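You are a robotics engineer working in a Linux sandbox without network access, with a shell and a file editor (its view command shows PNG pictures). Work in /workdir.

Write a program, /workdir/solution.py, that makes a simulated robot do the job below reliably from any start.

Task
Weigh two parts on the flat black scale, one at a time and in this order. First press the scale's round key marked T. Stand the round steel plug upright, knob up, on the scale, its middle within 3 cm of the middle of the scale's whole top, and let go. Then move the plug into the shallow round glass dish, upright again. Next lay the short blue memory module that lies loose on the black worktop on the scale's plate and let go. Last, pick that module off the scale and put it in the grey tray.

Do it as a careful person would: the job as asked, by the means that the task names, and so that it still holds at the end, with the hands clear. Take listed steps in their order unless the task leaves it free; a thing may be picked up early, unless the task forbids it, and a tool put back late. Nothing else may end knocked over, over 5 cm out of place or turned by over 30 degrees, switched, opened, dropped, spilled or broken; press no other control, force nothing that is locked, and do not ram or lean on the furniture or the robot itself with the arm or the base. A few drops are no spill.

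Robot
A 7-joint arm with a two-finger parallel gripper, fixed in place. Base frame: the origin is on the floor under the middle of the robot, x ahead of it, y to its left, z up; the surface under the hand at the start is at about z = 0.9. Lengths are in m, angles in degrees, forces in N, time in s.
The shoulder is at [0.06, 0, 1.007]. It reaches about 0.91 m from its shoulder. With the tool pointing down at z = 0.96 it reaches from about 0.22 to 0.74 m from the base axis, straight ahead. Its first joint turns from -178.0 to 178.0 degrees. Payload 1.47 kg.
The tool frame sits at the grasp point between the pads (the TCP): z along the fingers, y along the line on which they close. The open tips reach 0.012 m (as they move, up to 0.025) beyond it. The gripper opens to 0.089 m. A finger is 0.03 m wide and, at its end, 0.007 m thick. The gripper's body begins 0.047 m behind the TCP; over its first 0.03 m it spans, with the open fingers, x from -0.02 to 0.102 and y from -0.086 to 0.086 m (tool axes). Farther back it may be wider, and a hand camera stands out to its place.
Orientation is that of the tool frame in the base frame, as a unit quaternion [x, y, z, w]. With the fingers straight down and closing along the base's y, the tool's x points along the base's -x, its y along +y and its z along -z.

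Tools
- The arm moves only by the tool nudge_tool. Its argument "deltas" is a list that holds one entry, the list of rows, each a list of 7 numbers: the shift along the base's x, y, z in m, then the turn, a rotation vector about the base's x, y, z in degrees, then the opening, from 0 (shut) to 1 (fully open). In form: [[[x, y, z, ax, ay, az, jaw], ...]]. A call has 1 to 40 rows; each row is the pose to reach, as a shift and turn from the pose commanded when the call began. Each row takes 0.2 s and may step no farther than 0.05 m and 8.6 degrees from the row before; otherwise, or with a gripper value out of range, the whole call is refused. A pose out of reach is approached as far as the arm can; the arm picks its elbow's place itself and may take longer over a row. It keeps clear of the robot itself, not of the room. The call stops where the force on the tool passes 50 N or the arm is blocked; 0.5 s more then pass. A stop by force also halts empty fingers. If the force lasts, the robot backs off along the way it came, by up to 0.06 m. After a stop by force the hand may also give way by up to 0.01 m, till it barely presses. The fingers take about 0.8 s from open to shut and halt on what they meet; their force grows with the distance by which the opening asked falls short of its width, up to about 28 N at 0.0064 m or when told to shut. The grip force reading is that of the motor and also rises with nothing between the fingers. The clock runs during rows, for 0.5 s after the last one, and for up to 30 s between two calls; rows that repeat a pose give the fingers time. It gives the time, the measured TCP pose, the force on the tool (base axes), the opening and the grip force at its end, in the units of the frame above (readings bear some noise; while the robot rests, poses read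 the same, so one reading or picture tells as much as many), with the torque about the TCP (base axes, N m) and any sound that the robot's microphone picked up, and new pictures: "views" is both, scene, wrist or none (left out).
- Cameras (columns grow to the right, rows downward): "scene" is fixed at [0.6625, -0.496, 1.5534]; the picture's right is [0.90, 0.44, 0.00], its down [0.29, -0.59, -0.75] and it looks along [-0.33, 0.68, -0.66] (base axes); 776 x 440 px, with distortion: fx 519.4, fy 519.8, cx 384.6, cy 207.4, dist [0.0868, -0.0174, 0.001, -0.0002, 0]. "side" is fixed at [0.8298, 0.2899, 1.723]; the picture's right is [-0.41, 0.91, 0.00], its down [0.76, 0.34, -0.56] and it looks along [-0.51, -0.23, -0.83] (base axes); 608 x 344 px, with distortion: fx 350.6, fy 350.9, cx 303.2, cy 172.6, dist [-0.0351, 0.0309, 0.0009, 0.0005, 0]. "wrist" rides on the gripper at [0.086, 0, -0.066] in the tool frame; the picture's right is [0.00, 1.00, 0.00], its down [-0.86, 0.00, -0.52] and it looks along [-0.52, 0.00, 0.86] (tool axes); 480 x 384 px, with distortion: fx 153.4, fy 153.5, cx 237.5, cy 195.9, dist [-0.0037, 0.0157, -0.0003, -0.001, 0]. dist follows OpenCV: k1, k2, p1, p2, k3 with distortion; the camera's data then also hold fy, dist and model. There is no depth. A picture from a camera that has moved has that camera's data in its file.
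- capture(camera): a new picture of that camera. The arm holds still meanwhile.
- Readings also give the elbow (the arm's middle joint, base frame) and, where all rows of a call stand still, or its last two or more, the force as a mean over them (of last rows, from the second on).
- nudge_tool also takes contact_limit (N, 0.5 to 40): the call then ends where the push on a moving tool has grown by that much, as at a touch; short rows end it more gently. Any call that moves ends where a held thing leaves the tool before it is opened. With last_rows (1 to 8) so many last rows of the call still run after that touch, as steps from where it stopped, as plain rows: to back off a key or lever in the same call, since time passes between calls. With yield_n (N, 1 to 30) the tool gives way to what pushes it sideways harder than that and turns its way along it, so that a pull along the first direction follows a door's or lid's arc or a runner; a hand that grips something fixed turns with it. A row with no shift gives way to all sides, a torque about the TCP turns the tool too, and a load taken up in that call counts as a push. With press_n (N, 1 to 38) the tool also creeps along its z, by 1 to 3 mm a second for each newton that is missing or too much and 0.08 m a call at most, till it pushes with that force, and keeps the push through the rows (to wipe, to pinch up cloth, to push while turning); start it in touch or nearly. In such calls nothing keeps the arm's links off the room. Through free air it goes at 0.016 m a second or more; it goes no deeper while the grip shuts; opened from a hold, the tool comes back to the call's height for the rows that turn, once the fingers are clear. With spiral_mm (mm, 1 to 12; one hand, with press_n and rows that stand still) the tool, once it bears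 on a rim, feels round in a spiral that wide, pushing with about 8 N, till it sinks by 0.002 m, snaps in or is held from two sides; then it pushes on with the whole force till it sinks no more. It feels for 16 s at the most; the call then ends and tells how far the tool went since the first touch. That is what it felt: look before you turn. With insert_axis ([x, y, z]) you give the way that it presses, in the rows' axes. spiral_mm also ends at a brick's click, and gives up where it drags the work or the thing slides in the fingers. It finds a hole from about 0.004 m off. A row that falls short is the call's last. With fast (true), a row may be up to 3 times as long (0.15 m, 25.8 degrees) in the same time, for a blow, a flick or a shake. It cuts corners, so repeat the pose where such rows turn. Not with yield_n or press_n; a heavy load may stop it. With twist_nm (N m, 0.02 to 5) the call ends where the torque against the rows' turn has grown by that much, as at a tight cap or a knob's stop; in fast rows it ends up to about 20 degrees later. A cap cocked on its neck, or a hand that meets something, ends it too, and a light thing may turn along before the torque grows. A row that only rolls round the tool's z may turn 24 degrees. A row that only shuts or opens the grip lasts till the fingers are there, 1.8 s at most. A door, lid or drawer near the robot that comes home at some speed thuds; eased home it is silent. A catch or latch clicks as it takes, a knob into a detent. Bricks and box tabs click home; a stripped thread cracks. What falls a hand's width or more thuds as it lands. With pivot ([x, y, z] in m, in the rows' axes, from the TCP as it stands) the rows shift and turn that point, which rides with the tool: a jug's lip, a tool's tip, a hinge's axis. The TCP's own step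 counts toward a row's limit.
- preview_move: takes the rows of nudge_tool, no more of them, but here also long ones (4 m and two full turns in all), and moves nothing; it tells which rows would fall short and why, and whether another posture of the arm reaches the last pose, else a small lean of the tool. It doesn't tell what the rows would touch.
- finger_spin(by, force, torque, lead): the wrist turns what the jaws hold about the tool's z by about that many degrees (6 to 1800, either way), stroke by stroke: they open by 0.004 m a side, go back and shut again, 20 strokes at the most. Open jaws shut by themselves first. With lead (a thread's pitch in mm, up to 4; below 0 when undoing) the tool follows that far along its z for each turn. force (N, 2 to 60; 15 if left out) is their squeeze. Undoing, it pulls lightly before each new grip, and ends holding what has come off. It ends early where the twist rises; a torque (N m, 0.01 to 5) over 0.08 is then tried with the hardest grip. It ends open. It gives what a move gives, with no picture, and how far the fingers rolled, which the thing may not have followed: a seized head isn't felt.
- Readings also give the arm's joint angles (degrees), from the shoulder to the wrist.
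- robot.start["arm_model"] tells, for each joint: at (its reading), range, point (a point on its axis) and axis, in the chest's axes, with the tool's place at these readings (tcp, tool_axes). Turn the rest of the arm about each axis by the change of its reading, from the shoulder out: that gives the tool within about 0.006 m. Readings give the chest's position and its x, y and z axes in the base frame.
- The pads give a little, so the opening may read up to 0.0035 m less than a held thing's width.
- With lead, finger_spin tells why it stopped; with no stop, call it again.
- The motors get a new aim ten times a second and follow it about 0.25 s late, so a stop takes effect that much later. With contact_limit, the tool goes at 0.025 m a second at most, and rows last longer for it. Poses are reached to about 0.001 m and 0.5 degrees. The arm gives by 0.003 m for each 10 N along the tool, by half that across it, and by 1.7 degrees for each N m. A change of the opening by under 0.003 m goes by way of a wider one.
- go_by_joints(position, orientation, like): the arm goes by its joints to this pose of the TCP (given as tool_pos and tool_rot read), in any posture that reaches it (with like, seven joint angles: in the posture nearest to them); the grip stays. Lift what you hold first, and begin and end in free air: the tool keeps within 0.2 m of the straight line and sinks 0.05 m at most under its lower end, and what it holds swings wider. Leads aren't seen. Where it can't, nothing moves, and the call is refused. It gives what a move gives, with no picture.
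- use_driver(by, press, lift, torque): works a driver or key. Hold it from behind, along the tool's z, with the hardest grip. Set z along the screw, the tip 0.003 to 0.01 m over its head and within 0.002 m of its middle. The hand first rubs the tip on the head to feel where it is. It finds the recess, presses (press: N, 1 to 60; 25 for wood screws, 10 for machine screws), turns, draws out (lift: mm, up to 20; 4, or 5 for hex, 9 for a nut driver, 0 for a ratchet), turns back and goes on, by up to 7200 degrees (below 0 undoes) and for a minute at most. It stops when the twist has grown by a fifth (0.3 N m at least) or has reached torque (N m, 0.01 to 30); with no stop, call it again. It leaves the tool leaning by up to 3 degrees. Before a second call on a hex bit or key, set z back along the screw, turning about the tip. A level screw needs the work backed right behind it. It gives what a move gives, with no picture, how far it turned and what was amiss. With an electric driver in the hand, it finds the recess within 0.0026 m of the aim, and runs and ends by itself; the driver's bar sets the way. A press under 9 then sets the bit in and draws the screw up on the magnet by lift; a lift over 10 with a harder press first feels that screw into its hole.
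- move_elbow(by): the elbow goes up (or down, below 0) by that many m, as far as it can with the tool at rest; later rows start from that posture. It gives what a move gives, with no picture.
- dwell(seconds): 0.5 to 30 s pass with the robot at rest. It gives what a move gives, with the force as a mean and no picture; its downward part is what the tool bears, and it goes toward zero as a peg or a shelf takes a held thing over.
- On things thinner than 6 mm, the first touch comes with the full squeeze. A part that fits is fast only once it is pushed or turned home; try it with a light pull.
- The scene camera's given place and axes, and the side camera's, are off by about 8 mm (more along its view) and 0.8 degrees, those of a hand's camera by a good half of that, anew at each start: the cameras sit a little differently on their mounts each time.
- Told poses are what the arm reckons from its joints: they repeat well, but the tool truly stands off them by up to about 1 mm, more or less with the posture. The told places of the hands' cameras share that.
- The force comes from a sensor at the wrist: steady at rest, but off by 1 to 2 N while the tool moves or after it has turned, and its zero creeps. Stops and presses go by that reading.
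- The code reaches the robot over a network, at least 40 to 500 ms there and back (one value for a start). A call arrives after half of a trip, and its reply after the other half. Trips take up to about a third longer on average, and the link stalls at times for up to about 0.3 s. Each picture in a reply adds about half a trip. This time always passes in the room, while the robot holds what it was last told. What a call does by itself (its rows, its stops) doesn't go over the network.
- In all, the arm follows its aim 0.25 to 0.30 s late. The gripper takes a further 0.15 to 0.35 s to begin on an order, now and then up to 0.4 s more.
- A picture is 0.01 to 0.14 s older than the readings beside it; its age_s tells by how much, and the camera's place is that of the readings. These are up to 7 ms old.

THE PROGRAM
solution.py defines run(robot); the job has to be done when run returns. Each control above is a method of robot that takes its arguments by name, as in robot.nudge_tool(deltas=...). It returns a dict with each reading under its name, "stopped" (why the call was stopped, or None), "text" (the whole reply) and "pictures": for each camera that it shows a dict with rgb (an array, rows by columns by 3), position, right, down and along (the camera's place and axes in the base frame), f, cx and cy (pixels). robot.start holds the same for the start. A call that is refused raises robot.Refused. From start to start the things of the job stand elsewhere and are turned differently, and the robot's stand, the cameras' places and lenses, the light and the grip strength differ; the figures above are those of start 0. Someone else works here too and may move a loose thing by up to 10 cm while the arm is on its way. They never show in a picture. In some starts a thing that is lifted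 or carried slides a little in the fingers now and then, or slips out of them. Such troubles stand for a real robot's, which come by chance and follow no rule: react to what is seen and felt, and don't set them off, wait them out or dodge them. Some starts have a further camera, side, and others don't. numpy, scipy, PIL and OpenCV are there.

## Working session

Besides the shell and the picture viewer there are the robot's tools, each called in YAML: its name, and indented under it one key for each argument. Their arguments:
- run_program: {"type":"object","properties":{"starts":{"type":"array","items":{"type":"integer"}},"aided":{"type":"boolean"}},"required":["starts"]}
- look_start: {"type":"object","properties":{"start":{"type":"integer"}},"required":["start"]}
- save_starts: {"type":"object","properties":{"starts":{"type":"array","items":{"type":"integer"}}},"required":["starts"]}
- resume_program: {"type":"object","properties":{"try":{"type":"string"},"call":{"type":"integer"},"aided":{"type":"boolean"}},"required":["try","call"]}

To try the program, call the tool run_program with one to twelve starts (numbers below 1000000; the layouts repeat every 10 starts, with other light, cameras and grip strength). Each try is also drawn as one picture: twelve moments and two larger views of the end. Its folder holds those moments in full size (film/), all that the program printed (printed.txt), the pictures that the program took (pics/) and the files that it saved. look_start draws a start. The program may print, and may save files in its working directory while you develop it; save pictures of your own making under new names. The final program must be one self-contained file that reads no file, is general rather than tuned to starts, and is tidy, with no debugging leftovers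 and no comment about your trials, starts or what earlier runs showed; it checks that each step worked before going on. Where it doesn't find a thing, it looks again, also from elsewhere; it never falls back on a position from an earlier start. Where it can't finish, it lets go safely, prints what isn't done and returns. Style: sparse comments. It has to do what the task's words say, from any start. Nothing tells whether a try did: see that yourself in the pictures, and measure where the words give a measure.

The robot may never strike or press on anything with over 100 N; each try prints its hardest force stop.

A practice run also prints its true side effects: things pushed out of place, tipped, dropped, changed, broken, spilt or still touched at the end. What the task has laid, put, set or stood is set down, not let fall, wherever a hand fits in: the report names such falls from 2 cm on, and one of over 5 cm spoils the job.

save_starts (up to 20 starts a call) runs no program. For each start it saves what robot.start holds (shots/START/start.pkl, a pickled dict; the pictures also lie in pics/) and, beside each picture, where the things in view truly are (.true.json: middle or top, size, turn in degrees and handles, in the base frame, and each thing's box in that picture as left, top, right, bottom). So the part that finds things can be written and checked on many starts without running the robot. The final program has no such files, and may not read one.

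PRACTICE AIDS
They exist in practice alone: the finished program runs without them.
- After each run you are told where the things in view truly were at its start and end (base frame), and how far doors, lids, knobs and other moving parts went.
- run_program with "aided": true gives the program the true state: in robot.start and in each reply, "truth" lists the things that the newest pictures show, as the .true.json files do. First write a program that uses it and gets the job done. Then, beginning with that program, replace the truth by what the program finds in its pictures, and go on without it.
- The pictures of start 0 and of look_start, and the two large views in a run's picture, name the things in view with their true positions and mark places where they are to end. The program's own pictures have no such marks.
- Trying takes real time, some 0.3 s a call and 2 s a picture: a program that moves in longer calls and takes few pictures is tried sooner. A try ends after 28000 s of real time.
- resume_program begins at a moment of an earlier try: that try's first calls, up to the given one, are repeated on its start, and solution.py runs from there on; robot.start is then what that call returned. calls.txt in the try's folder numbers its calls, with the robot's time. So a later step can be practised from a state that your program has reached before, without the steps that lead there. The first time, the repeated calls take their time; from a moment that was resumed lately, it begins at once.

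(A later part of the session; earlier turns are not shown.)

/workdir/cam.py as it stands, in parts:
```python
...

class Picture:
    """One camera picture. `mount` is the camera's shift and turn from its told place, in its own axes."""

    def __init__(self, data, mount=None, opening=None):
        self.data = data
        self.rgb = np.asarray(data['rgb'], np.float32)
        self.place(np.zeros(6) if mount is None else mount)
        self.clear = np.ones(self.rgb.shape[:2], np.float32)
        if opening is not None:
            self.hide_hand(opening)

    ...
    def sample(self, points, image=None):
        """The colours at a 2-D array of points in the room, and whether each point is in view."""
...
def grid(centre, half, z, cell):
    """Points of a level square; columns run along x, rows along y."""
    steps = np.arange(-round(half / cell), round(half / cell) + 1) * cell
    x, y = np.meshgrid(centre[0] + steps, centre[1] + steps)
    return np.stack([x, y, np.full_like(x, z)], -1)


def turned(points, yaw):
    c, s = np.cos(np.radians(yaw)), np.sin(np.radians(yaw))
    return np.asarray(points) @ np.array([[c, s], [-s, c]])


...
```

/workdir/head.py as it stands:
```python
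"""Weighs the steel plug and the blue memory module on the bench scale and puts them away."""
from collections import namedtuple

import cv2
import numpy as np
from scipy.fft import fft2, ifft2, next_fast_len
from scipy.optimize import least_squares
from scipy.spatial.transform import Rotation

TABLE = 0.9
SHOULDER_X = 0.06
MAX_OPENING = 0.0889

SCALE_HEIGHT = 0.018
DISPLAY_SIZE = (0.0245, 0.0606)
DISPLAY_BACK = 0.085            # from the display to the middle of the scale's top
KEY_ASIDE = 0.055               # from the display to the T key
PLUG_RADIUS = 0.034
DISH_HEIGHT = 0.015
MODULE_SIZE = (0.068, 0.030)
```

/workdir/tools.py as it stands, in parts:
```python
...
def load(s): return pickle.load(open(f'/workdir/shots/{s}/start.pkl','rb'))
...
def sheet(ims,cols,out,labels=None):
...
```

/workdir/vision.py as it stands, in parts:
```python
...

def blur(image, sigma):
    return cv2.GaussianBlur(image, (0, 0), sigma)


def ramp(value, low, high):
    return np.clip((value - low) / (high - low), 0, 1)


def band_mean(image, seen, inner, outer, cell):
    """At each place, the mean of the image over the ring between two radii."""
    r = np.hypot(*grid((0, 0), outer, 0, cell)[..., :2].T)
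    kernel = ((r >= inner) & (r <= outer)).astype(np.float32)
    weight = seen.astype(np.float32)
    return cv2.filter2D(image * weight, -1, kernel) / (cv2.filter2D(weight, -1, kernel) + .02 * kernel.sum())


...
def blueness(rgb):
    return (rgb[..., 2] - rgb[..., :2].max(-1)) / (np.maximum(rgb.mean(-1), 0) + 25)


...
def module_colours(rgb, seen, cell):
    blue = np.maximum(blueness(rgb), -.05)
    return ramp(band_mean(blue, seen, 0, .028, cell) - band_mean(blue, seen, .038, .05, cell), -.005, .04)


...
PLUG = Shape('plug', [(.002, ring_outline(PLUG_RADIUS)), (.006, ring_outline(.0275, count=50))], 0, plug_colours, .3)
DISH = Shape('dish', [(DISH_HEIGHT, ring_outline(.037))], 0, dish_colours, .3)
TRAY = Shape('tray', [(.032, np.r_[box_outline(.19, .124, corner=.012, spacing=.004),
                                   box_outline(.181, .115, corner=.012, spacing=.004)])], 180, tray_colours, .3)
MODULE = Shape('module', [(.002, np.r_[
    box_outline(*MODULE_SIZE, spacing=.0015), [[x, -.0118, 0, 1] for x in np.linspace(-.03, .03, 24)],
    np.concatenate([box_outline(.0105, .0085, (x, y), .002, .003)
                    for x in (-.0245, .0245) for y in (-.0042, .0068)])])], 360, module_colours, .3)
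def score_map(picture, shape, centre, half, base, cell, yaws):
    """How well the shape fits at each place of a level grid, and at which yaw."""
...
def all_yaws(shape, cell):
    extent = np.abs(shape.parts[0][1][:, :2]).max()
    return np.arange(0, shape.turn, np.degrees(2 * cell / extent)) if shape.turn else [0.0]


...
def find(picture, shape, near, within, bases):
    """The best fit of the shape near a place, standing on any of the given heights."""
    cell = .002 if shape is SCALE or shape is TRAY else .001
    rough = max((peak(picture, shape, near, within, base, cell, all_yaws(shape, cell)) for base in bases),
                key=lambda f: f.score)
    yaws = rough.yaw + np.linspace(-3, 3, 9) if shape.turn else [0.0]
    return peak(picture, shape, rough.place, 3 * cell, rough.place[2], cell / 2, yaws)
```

View /workdir/v/a.png

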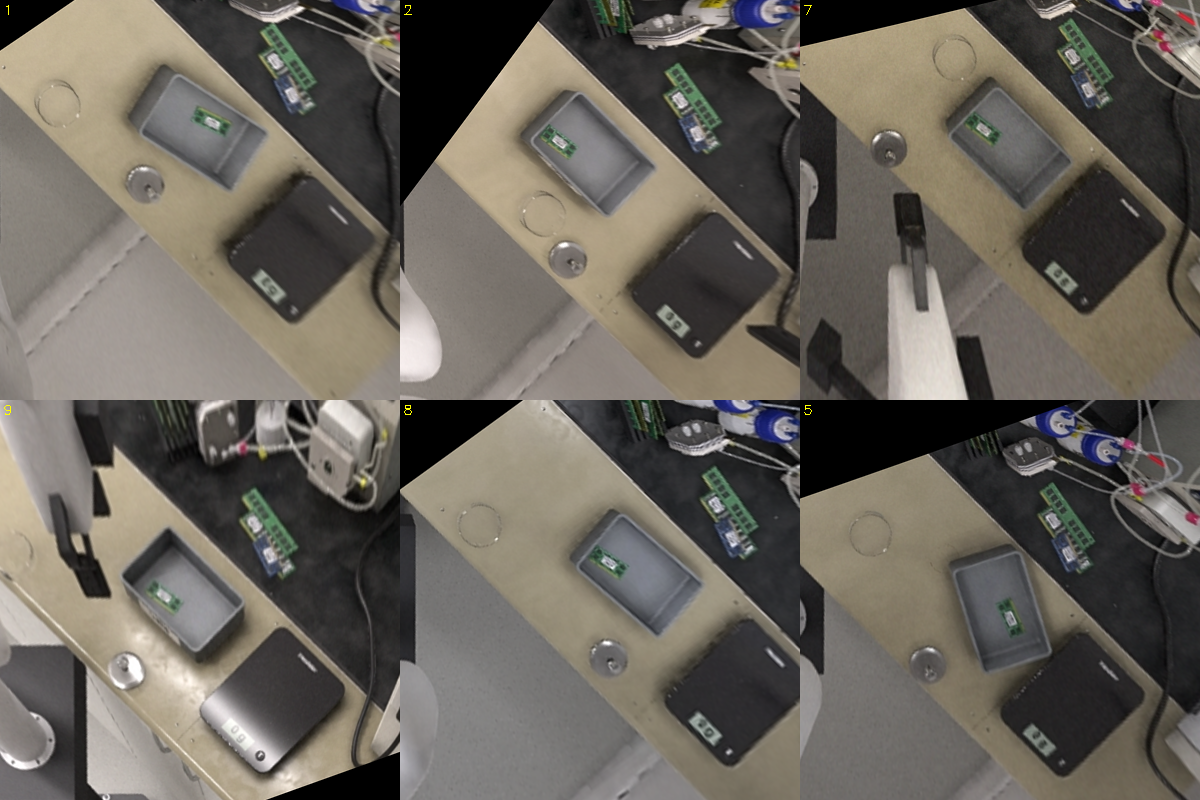

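```bash
cd /workdir; cat > t_neg.py <<'EOF'
from tools import *
import sys,time
exec(open('head.py').read()+open('arm.py').read()+open('cam.py').read()+open('vision.py').read())
M=pickle.load(open('mounts.pkl','rb'))
m='laptop memory module'
CASES=[(PLUG,'plug',.001,(.9,.918)),(DISH,'glass dish',.001,(.9,)),(TRAY,'laptop tray',.002,(.9,)),(MODULE,m,.001,(.903,.918))]
for shape,name,cell,bases in CASES:
  if len(sys.argv)>1 and shape.name not in sys.argv: continue
  R=[]
  for s in M:
    L=pickle.load(open(f'runs/006_start{s}/log.pkl','rb')); done=set()
    for i,l in enumerate(L):
        if l['tag'] in done or l['tag'] not in ('scale','plug','onscale','indish','module','tray','intray','modscale','dish_held'): continue
        done.add(l['tag'])
        p=Picture(l['cam'],M[s],l['opening']); c=l['truth'][name]['c']; ctr=(p.origin+l['pos'])/2
        for b in bases:
            sm,_=score_map(p,shape,ctr,.18,b,cell,all_yaws(shape,cell)); g=grid(ctr,.18,0,cell)
            sm[(np.hypot(g[...,0]-c[0],g[...,1]-c[1])<(.1 if shape is TRAY else .07))|(np.hypot(g[...,0]-ctr[0],g[...,1]-ctr[1])>.13)]=0
            k=np.unravel_index(sm.argmax(),sm.shape)
            near=min(l['truth'],key=lambda n:np.linalg.norm(l['truth'][n]['c'][:2]-g[k][:2]))
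            R.append((round(float(sm.max()),2),s,l['tag'],b,near,int(1000*np.linalg.norm(l['truth'][near]['c'][:2]-g[k][:2]))))
  print(shape.name,sorted(R)[::-1][:6],flush=True)
# dish with the plug inside / plug alone
for s in M:
    L=pickle.load(open(f'runs/006_start{s}/log.pkl','rb'))
    o=[]
    for l in L:
        if l['tag'] in ('indish','plug'):
            p=Picture(l['cam'],M[s],l['opening']); c=l['truth']['plug']['c']
            f=find(p,DISH._replace(colours=lambda *a:1),c,.006,[.9]); g=find(p,PLUG,c,.02,[.904]); o.append((l['tag'],round(f.score,2),round(g.score,2),round(1000*np.linalg.norm((f.place-g.place)[:2]),1)))
    print(s,o)
EOF
python t_neg.py
```

```text
plug [(0.31, 6, 'dish_held', 0.918, 'glass dish', 3), (0.28, 4, 'intray', 0.918, 'laptop memory module', 86), (0.28, 0, 'scale', 0.9, 'bench scale tare button', 7), (0.27, 6, 'onscale', 0.9, 'bench scale pan', 93), (0.27, 0, 'onscale', 0.9, 'bench scale pan', 91), (0.26, 5, 'tray', 0.918, 'green', 81)]
dish [(0.38, 5, 'plug', 0.9, 'plug', 5), (0.37, 6, 'plug', 0.9, 'plug', 12), (0.32, 1, 'onscale', 0.9, 'bench scale', 1), (0.32, 1, 'dish_held', 0.9, 'plug', 17), (0.31, 3, 'tray', 0.9, 'green', 50), (0.31, 0, 'onscale', 0.9, 'plug', 2)]
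tray [(0.45, 0, 'scale', 0.9, 'bench scale', 44), (0.4, 0, 'onscale', 0.9, 'plug', 42), (0.39, 3, 'indish', 0.9, 'glass dish', 113), (0.37, 3, 'onscale', 0.9, 'plug', 44), (0.37, 3, 'modscale', 0.9, 'bench scale pan', 23), (0.37, 1, 'onscale', 0.9, 'plug', 16)]
module [(0.3, 5, 'plug', 0.918, 'green', 63), (0.29, 5, 'scale', 0.918, 'bench scale pan', 49), (0.29, 5, 'scale', 0.903, 'bench scale pan', 57), (0.29, 5, 'onscale', 0.918, 'bench scale pan', 49), (0.27, 5, 'plug', 0.903, 'green', 53), (0.26, 5, 'onscale', 0.903, 'bench scale pan', 66)]
0 [('plug', 0.28, 0.64, np.float64(1.1)), ('plug', 0.26, 0.66, np.float64(4.7)), ('indish', 0.49, 0.65, np.float64(6.8))]
1 [('plug', 0.26, 0.61, np.float64(1.0)), ('plug', 0.24, 0.63, np.float64(3.5)), ('indish', 0.61, 0.69, np.float64(1.8))]
3 [('plug', 0.34, 0.63, np.float64(4.7)), ('plug', 0.22, 0.57, np.float64(4.5)), ('indish', 0.65, 0.71, np.float64(1.8))]
4 [('plug', 0.29, 0.59, np.float64(2.7)), ('plug', 0.24, 0.58, np.float64(5.4)), ('indish', 0.58, 0.67, np.float64(2.2))]
5 [('plug', 0.38, 0.65, np.float64(5.2)), ('plug', 0.26, 0.59, np.float64(6.0)), ('indish', 0.69, 0.76, np.float64(1.8))]
6 [('plug', 0.34, 0.58, np.float64(4.3)), ('plug', 0.25, 0.54, np.float64(0.5)), ('indish', 0.68, 0.76, np.float64(1.1))]
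```

```bash
cd /workdir; cat > t0.py <<'EOF'
from tools import *
exec(open('head.py').read()+open('arm.py').read()+open('cam.py').read()+open('vision.py').read())
M=pickle.load(open('mounts.pkl','rb'))
m='laptop memory module'; ims=[];lab=[]
for s in M:
    L=pickle.load(open(f'runs/006_start{s}/log.pkl','rb')); o=[]; done=set()
    for l in L:
        if l['tag'] in ('module','module_on','intray','slipped') and l['tag'] not in done:
            done.add(l['tag'])
            p=Picture(l['cam'],M[s],l['opening']); c=l['truth'][m]['c']
            rgb,seen=p.sample(grid(c,.06,c[2],.001)); b=np.maximum(blueness(rgb),-.05)
            f=find(p,MODULE,c,.01,[c[2]-.0015])
            o.append(f"{l['tag']} {f.score:.2f} in {band_mean(b,seen,0,.028,.001)[60,60]:.3f} out {band_mean(b,seen,.038,.05,.001)[60,60]:.3f}")
            ims.append(p.sample(grid(c,.06,c[2],.0006))[0]); lab.append(f"{s} {l['tag']} {f.score:.2f}")
    print(s,o)
sheet(ims,7,'v/a.png',lab)
EOF
python t0.py
```

```text
0 ['module 0.47 in 0.013 out -0.045', 'module_on 0.63 in 0.008 out -0.044', 'intray 0.53 in 0.021 out -0.027']
1 ['module 0.49 in 0.046 out -0.021', 'module_on 0.63 in 0.039 out -0.008', 'intray 0.43 in 0.054 out 0.005']
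3 ['module 0.50 in 0.040 out -0.017', 'module_on 0.63 in 0.038 out -0.007', 'slipped 0.58 in 0.062 out 0.005', 'intray 0.53 in 0.068 out 0.002']
4 ['module 0.44 in 0.025 out -0.032', 'slipped 0.61 in 0.027 out -0.032', 'module_on 0.64 in 0.027 out -0.023', 'intray 0.35 in 0.025 out 0.004']
5 ['module 0.52 in 0.055 out -0.015', 'module_on 0.65 in 0.045 out -0.017', 'intray 0.44 in 0.044 out 0.014']
6 ['module 0.44 in -0.016 out -0.049', 'module_on 0.53 in -0.017 out -0.049', 'intray 0.63 in -0.006 out -0.049']
```

View /workdir/v/a.png

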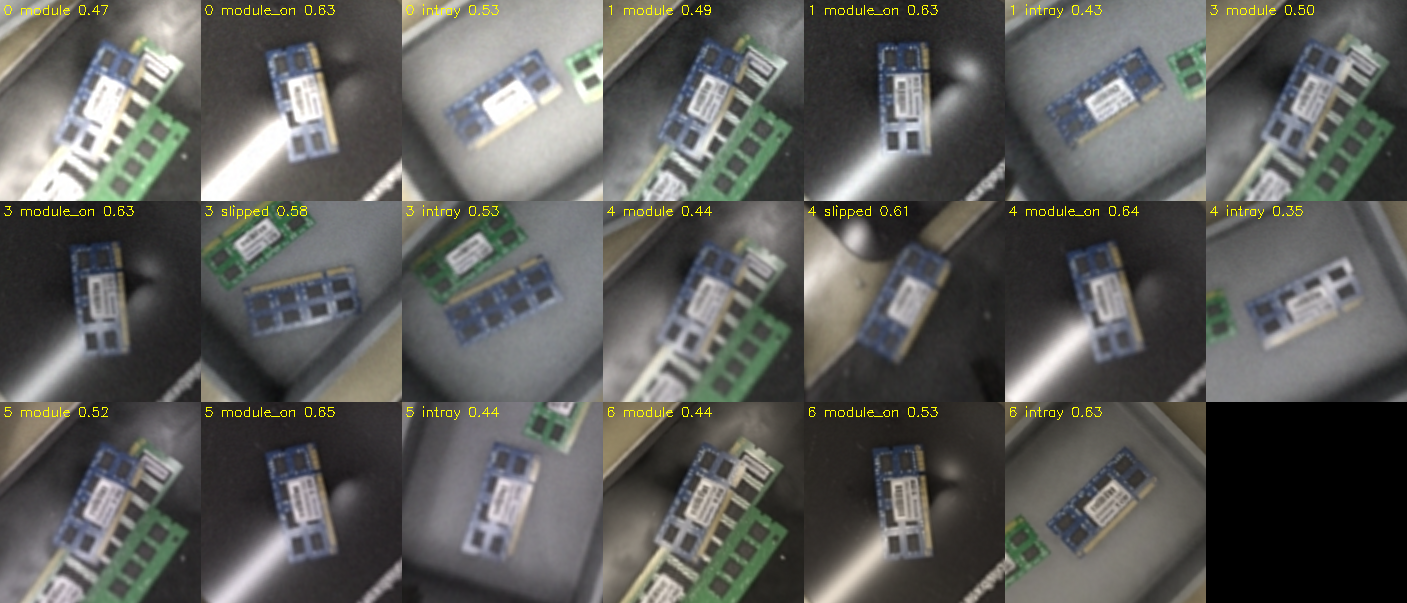

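```bash
cd /workdir; python - <<'EOF'
import re
s=open('cam.py').read()
s=s.replace('''class Picture:
''','''def blur(image, sigma):
    return cv2.GaussianBlur(image, (0, 0), sigma)


def balanced(rgb):
    """Takes out the colour cast, judged by the greys, which are the coolest large part of the room."""
    soft = blur(rgb, 2)
    red, green, blue = soft[(soft.max(-1) < 240) & (soft.min(-1) > 15)].T
    if len(green) < 1000:
        return rgb
    return rgb / np.float32([np.percentile(red / green, 30), 1, np.percentile(blue / green, 70)])


class Picture:
''')
s=s.replace("self.rgb = np.asarray(data['rgb'], np.float32)","self.rgb = balanced(np.asarray(data['rgb'], np.float32))")
open('cam.py','w').write(s)
s=open('vision.py').read()
s=s.replace('''def blur(image, sigma):
    return cv2.GaussianBlur(image, (0, 0), sigma)


''','')
s=s.replace('''    blue = np.maximum(blueness(rgb), -.05)
    return ramp(band_mean(blue, seen, 0, .028, cell) - band_mean(blue, seen, .038, .05, cell), -.005, .04)''','''    blue = np.clip(blueness(rgb) - .03, 0, .12)
    return ramp(band_mean(blue, seen, 0, .028, cell) - band_mean(blue, seen, .038, .05, cell), 0, .012)''')
open('vision.py','w').write(s)
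EOF
sed -i 's/b=np.maximum(blueness(rgb),-.05)/b=np.clip(blueness(rgb)-.03,0,.12)/' t0.py; python t0.py; python t_neg.py module 2>&1 | head -1; python t_survey.py module
```

```text
0 ['module 0.48 in 0.029 out 0.000', 'module_on 0.64 in 0.033 out 0.001', 'intray 0.53 in 0.038 out 0.001']
1 ['module 0.50 in 0.036 out 0.000', 'module_on 0.63 in 0.035 out 0.003', 'intray 0.43 in 0.044 out 0.007']
3 ['module 0.50 in 0.030 out 0.000', 'module_on 0.63 in 0.031 out 0.001', 'slipped 0.58 in 0.045 out 0.003', 'intray 0.53 in 0.055 out 0.006']
4 ['module 0.45 in 0.026 out 0.000', 'slipped 0.61 in 0.032 out 0.000', 'module_on 0.64 in 0.030 out 0.000', 'intray 0.59 in 0.031 out 0.007']
5 ['module 0.52 in 0.035 out 0.000', 'module_on 0.65 in 0.032 out 0.000', 'intray 0.58 in 0.034 out 0.006']
6 ['module 0.53 in 0.033 out 0.000', 'module_on 0.66 in 0.033 out 0.000', 'intray 0.62 in 0.041 out 0.008']
module [(0.29, 4, 'intray', 0.903, 'laptop tray', 75), (0.28, 4, 'tray', 0.903, 'laptop tray', 75), (0.28, 4, 'dish_held', 0.918, 'glass dish', 133), (0.24, 4, 'intray', 0.918, 'laptop tray', 66), (0.23, 5, 'dish_held', 0.918, 'glass dish', 133), (0.23, 4, 'tray', 0.918, 'laptop tray', 64)]
module 0 0.00/0.10 0.24/0.40 0.47/0.39 0.00/0.26 0.47/0.34 0.47/0.33 4s
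module 1 0.00/0.05 0.49/0.41 0.43/0.33 0.00/0.35 0.46/0.30 0.46/0.37 4s
module 3 0.00/0.04 0.23/0.30 0.46/0.35 0.00/0.17 0.57/0.35 0.45/0.40 4s
module 4 0.00/0.08 0.00/0.27 0.49/0.38 0.04/0.15 0.49/0.39 0.45/0.36 5s
module 5 0.00/0.06 0.22/0.39 0.48/0.28 0.00/0.15 0.48/0.38 0.43/0.35 4s
module 6 0.00/0.04 0.21/0.38 0.47/0.39 0.00/0.08 0.50/0.38 0.35/0.30 4s
```

```bash
cd /workdir; python - <<'EOF'
s=open('vision.py').read()
s=s.replace('''    blue = np.clip(blueness(rgb) - .03, 0, .12)
    return ramp(band_mean(blue, seen, 0, .028, cell) - band_mean(blue, seen, .038, .05, cell), 0, .012)''','''    blue = np.clip(blueness(rgb) - .04, 0, .12)
    inside = band_mean(blue, seen, 0, .028, cell)
    return ramp(inside - band_mean(blue, seen, .038, .05, cell), .003, .018) * (1 - .6 * ramp(inside, .065, .09))''')
open('vision.py','w').write(s)
EOF
python t_neg.py 2>&1 | head -4; python t_survey.py module; python t_vis.py
```

```text
plug [(0.3, 6, 'dish_held', 0.918, 'glass dish', 3), (0.28, 4, 'intray', 0.918, 'laptop memory module', 86), (0.27, 6, 'onscale', 0.9, 'bench scale pan', 91), (0.27, 0, 'scale', 0.9, 'bench scale tare button', 7), (0.27, 0, 'onscale', 0.9, 'bench scale pan', 91), (0.26, 5, 'tray', 0.918, 'green', 81)]
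dish [(0.38, 5, 'plug', 0.9, 'plug', 5), (0.37, 6, 'plug', 0.9, 'plug', 12), (0.32, 1, 'onscale', 0.9, 'bench scale', 1), (0.32, 1, 'dish_held', 0.9, 'plug', 17), (0.31, 3, 'tray', 0.9, 'green', 50), (0.31, 0, 'onscale', 0.9, 'plug', 2)]
tray [(0.45, 0, 'scale', 0.9, 'bench scale', 44), (0.4, 0, 'onscale', 0.9, 'plug', 42), (0.39, 3, 'indish', 0.9, 'glass dish', 113), (0.37, 3, 'onscale', 0.9, 'plug', 44), (0.37, 3, 'modscale', 0.9, 'bench scale pan', 23), (0.37, 1, 'onscale', 0.9, 'plug', 16)]
module [(0.08, 4, 'intray', 0.903, 'laptop tray', 75), (0.08, 4, 'dish_held', 0.918, 'glass dish', 133), (0.07, 4, 'tray', 0.903, 'laptop tray', 73), (0.06, 4, 'intray', 0.918, 'laptop tray', 66), (0.05, 4, 'tray', 0.918, 'laptop tray', 63), (0.04, 5, 'plug', 0.918, 'laptop tray', 44)]
module 0 0.00/0.00 0.24/0.35 0.47/0.25 0.00/0.03 0.47/0.31 0.47/0.31 4s
module 1 0.00/0.00 0.49/0.22 0.43/0.28 0.00/0.14 0.46/0.19 0.46/0.34 5s
module 3 0.00/0.00 0.23/0.14 0.46/0.27 0.00/0.02 0.57/0.21 0.45/0.28 4s
module 4 0.00/0.01 0.00/0.27 0.49/0.28 0.01/0.01 0.49/0.27 0.45/0.34 4s
module 5 0.00/0.01 0.22/0.27 0.48/0.20 0.00/0.02 0.48/0.29 0.43/0.32 4s
module 6 0.00/0.00 0.21/0.22 0.47/0.29 0.00/0.00 0.50/0.29 0.35/0.25 4s
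plug 4s 0:0.73/0.46 1.5mm | 0:0.76/0.31 1.8mm | 1:0.69/0.39 0.5mm | 1:0.77/0.29 0.5mm | 3:0.78/0.26 0.5mm | 3:0.75/0.24 0.5mm | 4:0.72/0.37 1.0mm | 4:0.72/0.26 1.0mm | 5:0.76/0.43 1.1mm | 5:0.75/0.32 1.1mm | 6:0.75/0.31 1.6mm | 6:0.78/0.26 2.1mm
onscale 2s 0:0.69/0.24 1.8mm | 1:0.68/0.23 0.5mm | 3:0.75/0.23 0.7mm | 4:0.72/0.24 1.1mm | 5:0.77/0.28 1.0mm | 6:0.81/0.37 1.5mm
plug_on 4s 0:0.75/0.26 1.6mm | 0:0.70/0.19 2.2mm | 1:0.77/0.23 0.0mm | 1:0.80/0.21 0.5mm | 3:0.83/0.26 0.5mm | 3:0.78/0.22 0.0mm | 4:0.76/0.25 1.1mm | 4:0.71/0.20 1.6mm | 5:0.83/0.23 1.0mm | 5:0.78/0.22 1.5mm | 6:0.88/0.30 1.5mm | 6:0.81/0.22 1.6mm
indish 2s 0:0.65/0.22 1.1mm | 1:0.69/0.33 1.1mm | 3:0.71/0.29 1.0mm | 4:0.67/0.34 0.7mm | 5:0.77/0.28 1.1mm | 6:0.76/0.32 0.7mm
dish_held 4s 0:0.61/0.23 1.1mm | 0:0.59/0.24 2.2mm | 1:0.77/0.32 2.0mm | 1:0.72/0.34 1.1mm | 3:0.76/0.31 1.0mm | 3:0.72/0.30 0.5mm | 4:0.69/0.24 1.8mm | 4:0.68/0.24 1.6mm | 5:0.79/0.27 1.1mm | 5:0.76/0.28 1.5mm | 6:0.79/0.26 1.1mm | 6:0.74/0.26 1.0mm
module 10s 0:0.48/0.12 0.7mm -1d | 0:0.48/0.11 0.7mm -1d | 1:0.50/0.15 1.0mm -1d | 1:0.51/0.13 1.0mm -1d | 3:0.50/0.10 1.0mm -1d | 3:0.52/0.11 1.1mm -1d | 4:0.45/0.13 0.7mm -1d | 4:0.50/0.15 0.7mm -1d | 5:0.52/0.12 1.1mm -1d | 5:0.55/0.11 1.0mm -1d | 6:0.53/0.08 2.0mm -1d | 6:0.51/0.12 2.0mm -1d
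module_on 11s 0:0.64/0.11 1.1mm -0d | 0:0.68/0.14 0.5mm -0d | 1:0.63/0.10 1.0mm 0d | 1:0.63/0.10 1.0mm 0d | 3:0.63/0.10 1.6mm -1d | 3:0.68/0.10 2.1mm -1d | 4:0.64/0.11 0.0mm 0d | 4:0.66/0.12 0.7mm 1d | 5:0.65/0.10 0.0mm -0d | 5:0.68/0.13 0.0mm -0d | 6:0.66/0.09 1.0mm -1d | 6:0.70/0.14 1.1mm -1d
modscale 6s 0:0.64/0.11 0.5mm -0d | 1:0.59/0.10 1.0mm 0d | 3:0.59/0.09 1.8mm 0d | 4:0.60/0.12 0.5mm 0d | 5:0.62/0.11 0.0mm -0d | 6:0.66/0.10 1.5mm 0d
intray 6s 0:0.53/0.06 0.5mm 0d | 1:0.43/0.10 2.0mm -0d | 3:0.53/0.04 0.0mm -0d | 4:0.59/0.11 0.7mm 0d | 5:0.58/0.11 0.5mm -1d | 6:0.62/0.12 2.0mm 1d
slipped 3s 3:0.58/0.05 0.5mm 0d | 3:0.59/0.07 1.0mm 0d | 4:0.61/0.16 0.5mm 1d | 4:0.59/0.10 0.7mm 0d
tray 2s 0:0.67/0.52 3.6mm 0d | 1:0.61/0.56 2.2mm 0d | 3:0.63/0.55 2.0mm 0d | 4:0.68/0.55 2.0mm -0d | 5:0.62/0.59 2.0mm -0d | 6:0.63/0.56 1.4mm 0d
tray_held 2s 0:0.38/0.36 4.0mm -0d | 1:0.41/0.32 2.2mm 0d | 3:0.41/0.38 2.2mm -0d | 4:0.38/0.28 2.0mm -1d | 5:0.31/0.35 28.2mm -0d | 6:0.39/0.31 2.2mm 1d
scale 10s 0:0.80/0.56 2.0mm -0d | 1:0.78/0.37 1.4mm 0d | 3:0.76/0.48 0.0mm -0d | 4:0.76/0.55 1.4mm 0d | 5:0.79/0.57 0.0mm -0d | 6:0.74/0.42 1.0mm -0d
scale_held 9s 0:0.40/0.31 1.0mm 0d | 1:0.41/0.31 1.4mm 0d | 3:0.22/0.29 5.7mm -2d | 4:0.16/0.29 13.5mm -4d | 5:0.20/0.31 106.3mm 63d | 6:0.18/0.29 9.2mm -3d
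```

```bash
cd /workdir; cat > t0.py <<'EOF'
from tools import *
exec(open('head.py').read()+open('arm.py').read()+open('cam.py').read()+open('vision.py').read())
M=pickle.load(open('mounts.pkl','rb'))
ims=[];lab=[]
for s in (1,4,5,6):
    L=pickle.load(open(f'runs/006_start{s}/log.pkl','rb')); done=set()
    for l in L:
        if l['tag'] in ('tray','tray_held') and l['tag'] not in done:
            done.add(l['tag'])
            p=Picture(l['cam'],M[s],l['opening']); t=l['truth']['laptop tray']; c=t['c']
            g=grid((0,0),.115,.932,.0005)[80:-80]; g[...,:2]=turned(g[...,:2],t['yaw'])+c[:2]
            rgb,seen=p.sample(g); rgb=rgb*np.where(seen,1,.5)[...,None]
            for x,y in TRAY.parts[0][1][::4,:2]: rgb[int(round(y/.0005))+150,int(round(x/.0005))+230]=(255,0,0)
            ims.append(rgb); lab.append(f"{s} {l['tag']}")
sheet(ims,2,'v/a.png',lab)
EOF
python t0.py
```

```text
(no output)
```

View /workdir/v/a.png

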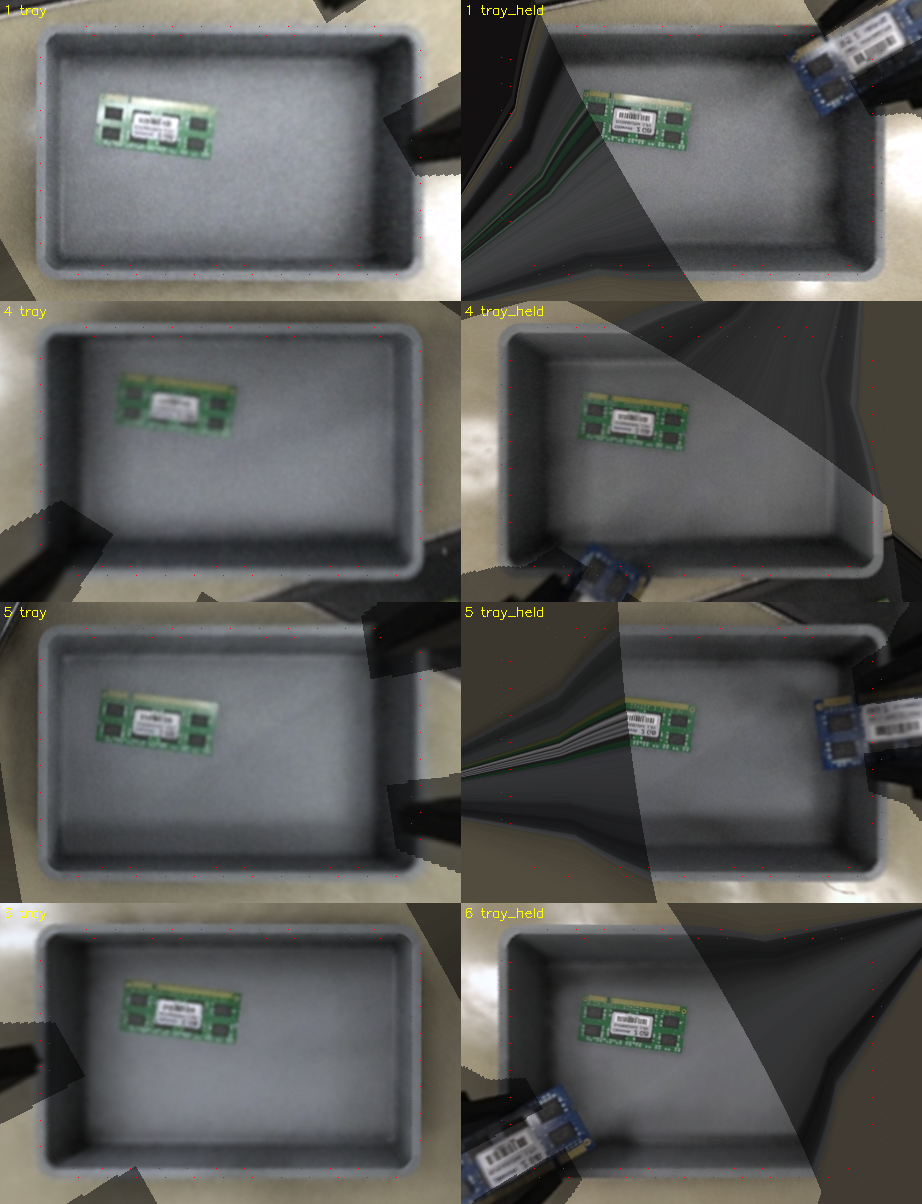

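```bash
cd /workdir; python -c "
from tools import *
st=load(3); print([k for k in st]); print(st['text'][:600])"; head -30 runs/006_start1/calls.txt | cut -c1-220; grep -i click runs/*/printed.txt runs/*/calls.txt | cut -c1-300 | head
```

```text
['stopped', 'text', 'time_s', 'tool_pos', 'tool_rot', 'force', 'moment', 'opening', 'gripper_force', 'joint angles', 'elbow', 'chest position', 'chest axes', 'pictures', 'arm_model']
time_s: 0.0
tool_pos: [0.3602, -0.0078, 1.2147]
tool_rot: [0.001, 1.0, -0.001, 0.002]
force: [0.0, 0.0, 0.0]
moment: [0.0, 0.0, 0.0]
opening: 0.0888
gripper_force: 0.1
joint angles: [93.0, -53.3, -37.3, 96.4, -36.3, 124.5, -133.9]
elbow: [0.103, -0.2081, 1.2149]
chest position: [-0.0001, 0.0, 1.007]
chest axes: [[1.0, 0.0004, 0.0], [-0.0004, 1.0, 0.0], [0.0, 0.0, 1.0]]
1 5.7 s go_by_joints
2 8.7 s nudge_tool
3 11.1 s nudge_tool
4 13.5 s nudge_tool
5 15.9 s nudge_tool
6 18.3 s nudge_tool
7 21.7 s nudge_tool
8 25.4 s nudge_tool
9 29.2 s nudge_tool
10 31.2 s nudge_tool
11 33.2 s nudge_tool
12 34.3 s nudge_tool
13 40.0 s nudge_tool
14 41.3 s nudge_tool
15 44.5 s nudge_tool
16 46.1 s nudge_tool
17 47.3 s nudge_tool
18 49.2 s nudge_tool
19 51.4 s nudge_tool
20 52.8 s nudge_tool
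21 55.6 s nudge_tool
22 57.2 s nudge_tool
23 61.3 s nudge_tool
24 62.9 s nudge_tool
25 64.2 s nudge_tool
26 65.6 s nudge_tool
27 67.2 s nudge_tool
28 68.8 s nudge_tool
29 70.2 s nudge_tool
30 72.0 s nudge_tool
runs/004_start2/printed.txt:heard: click
```

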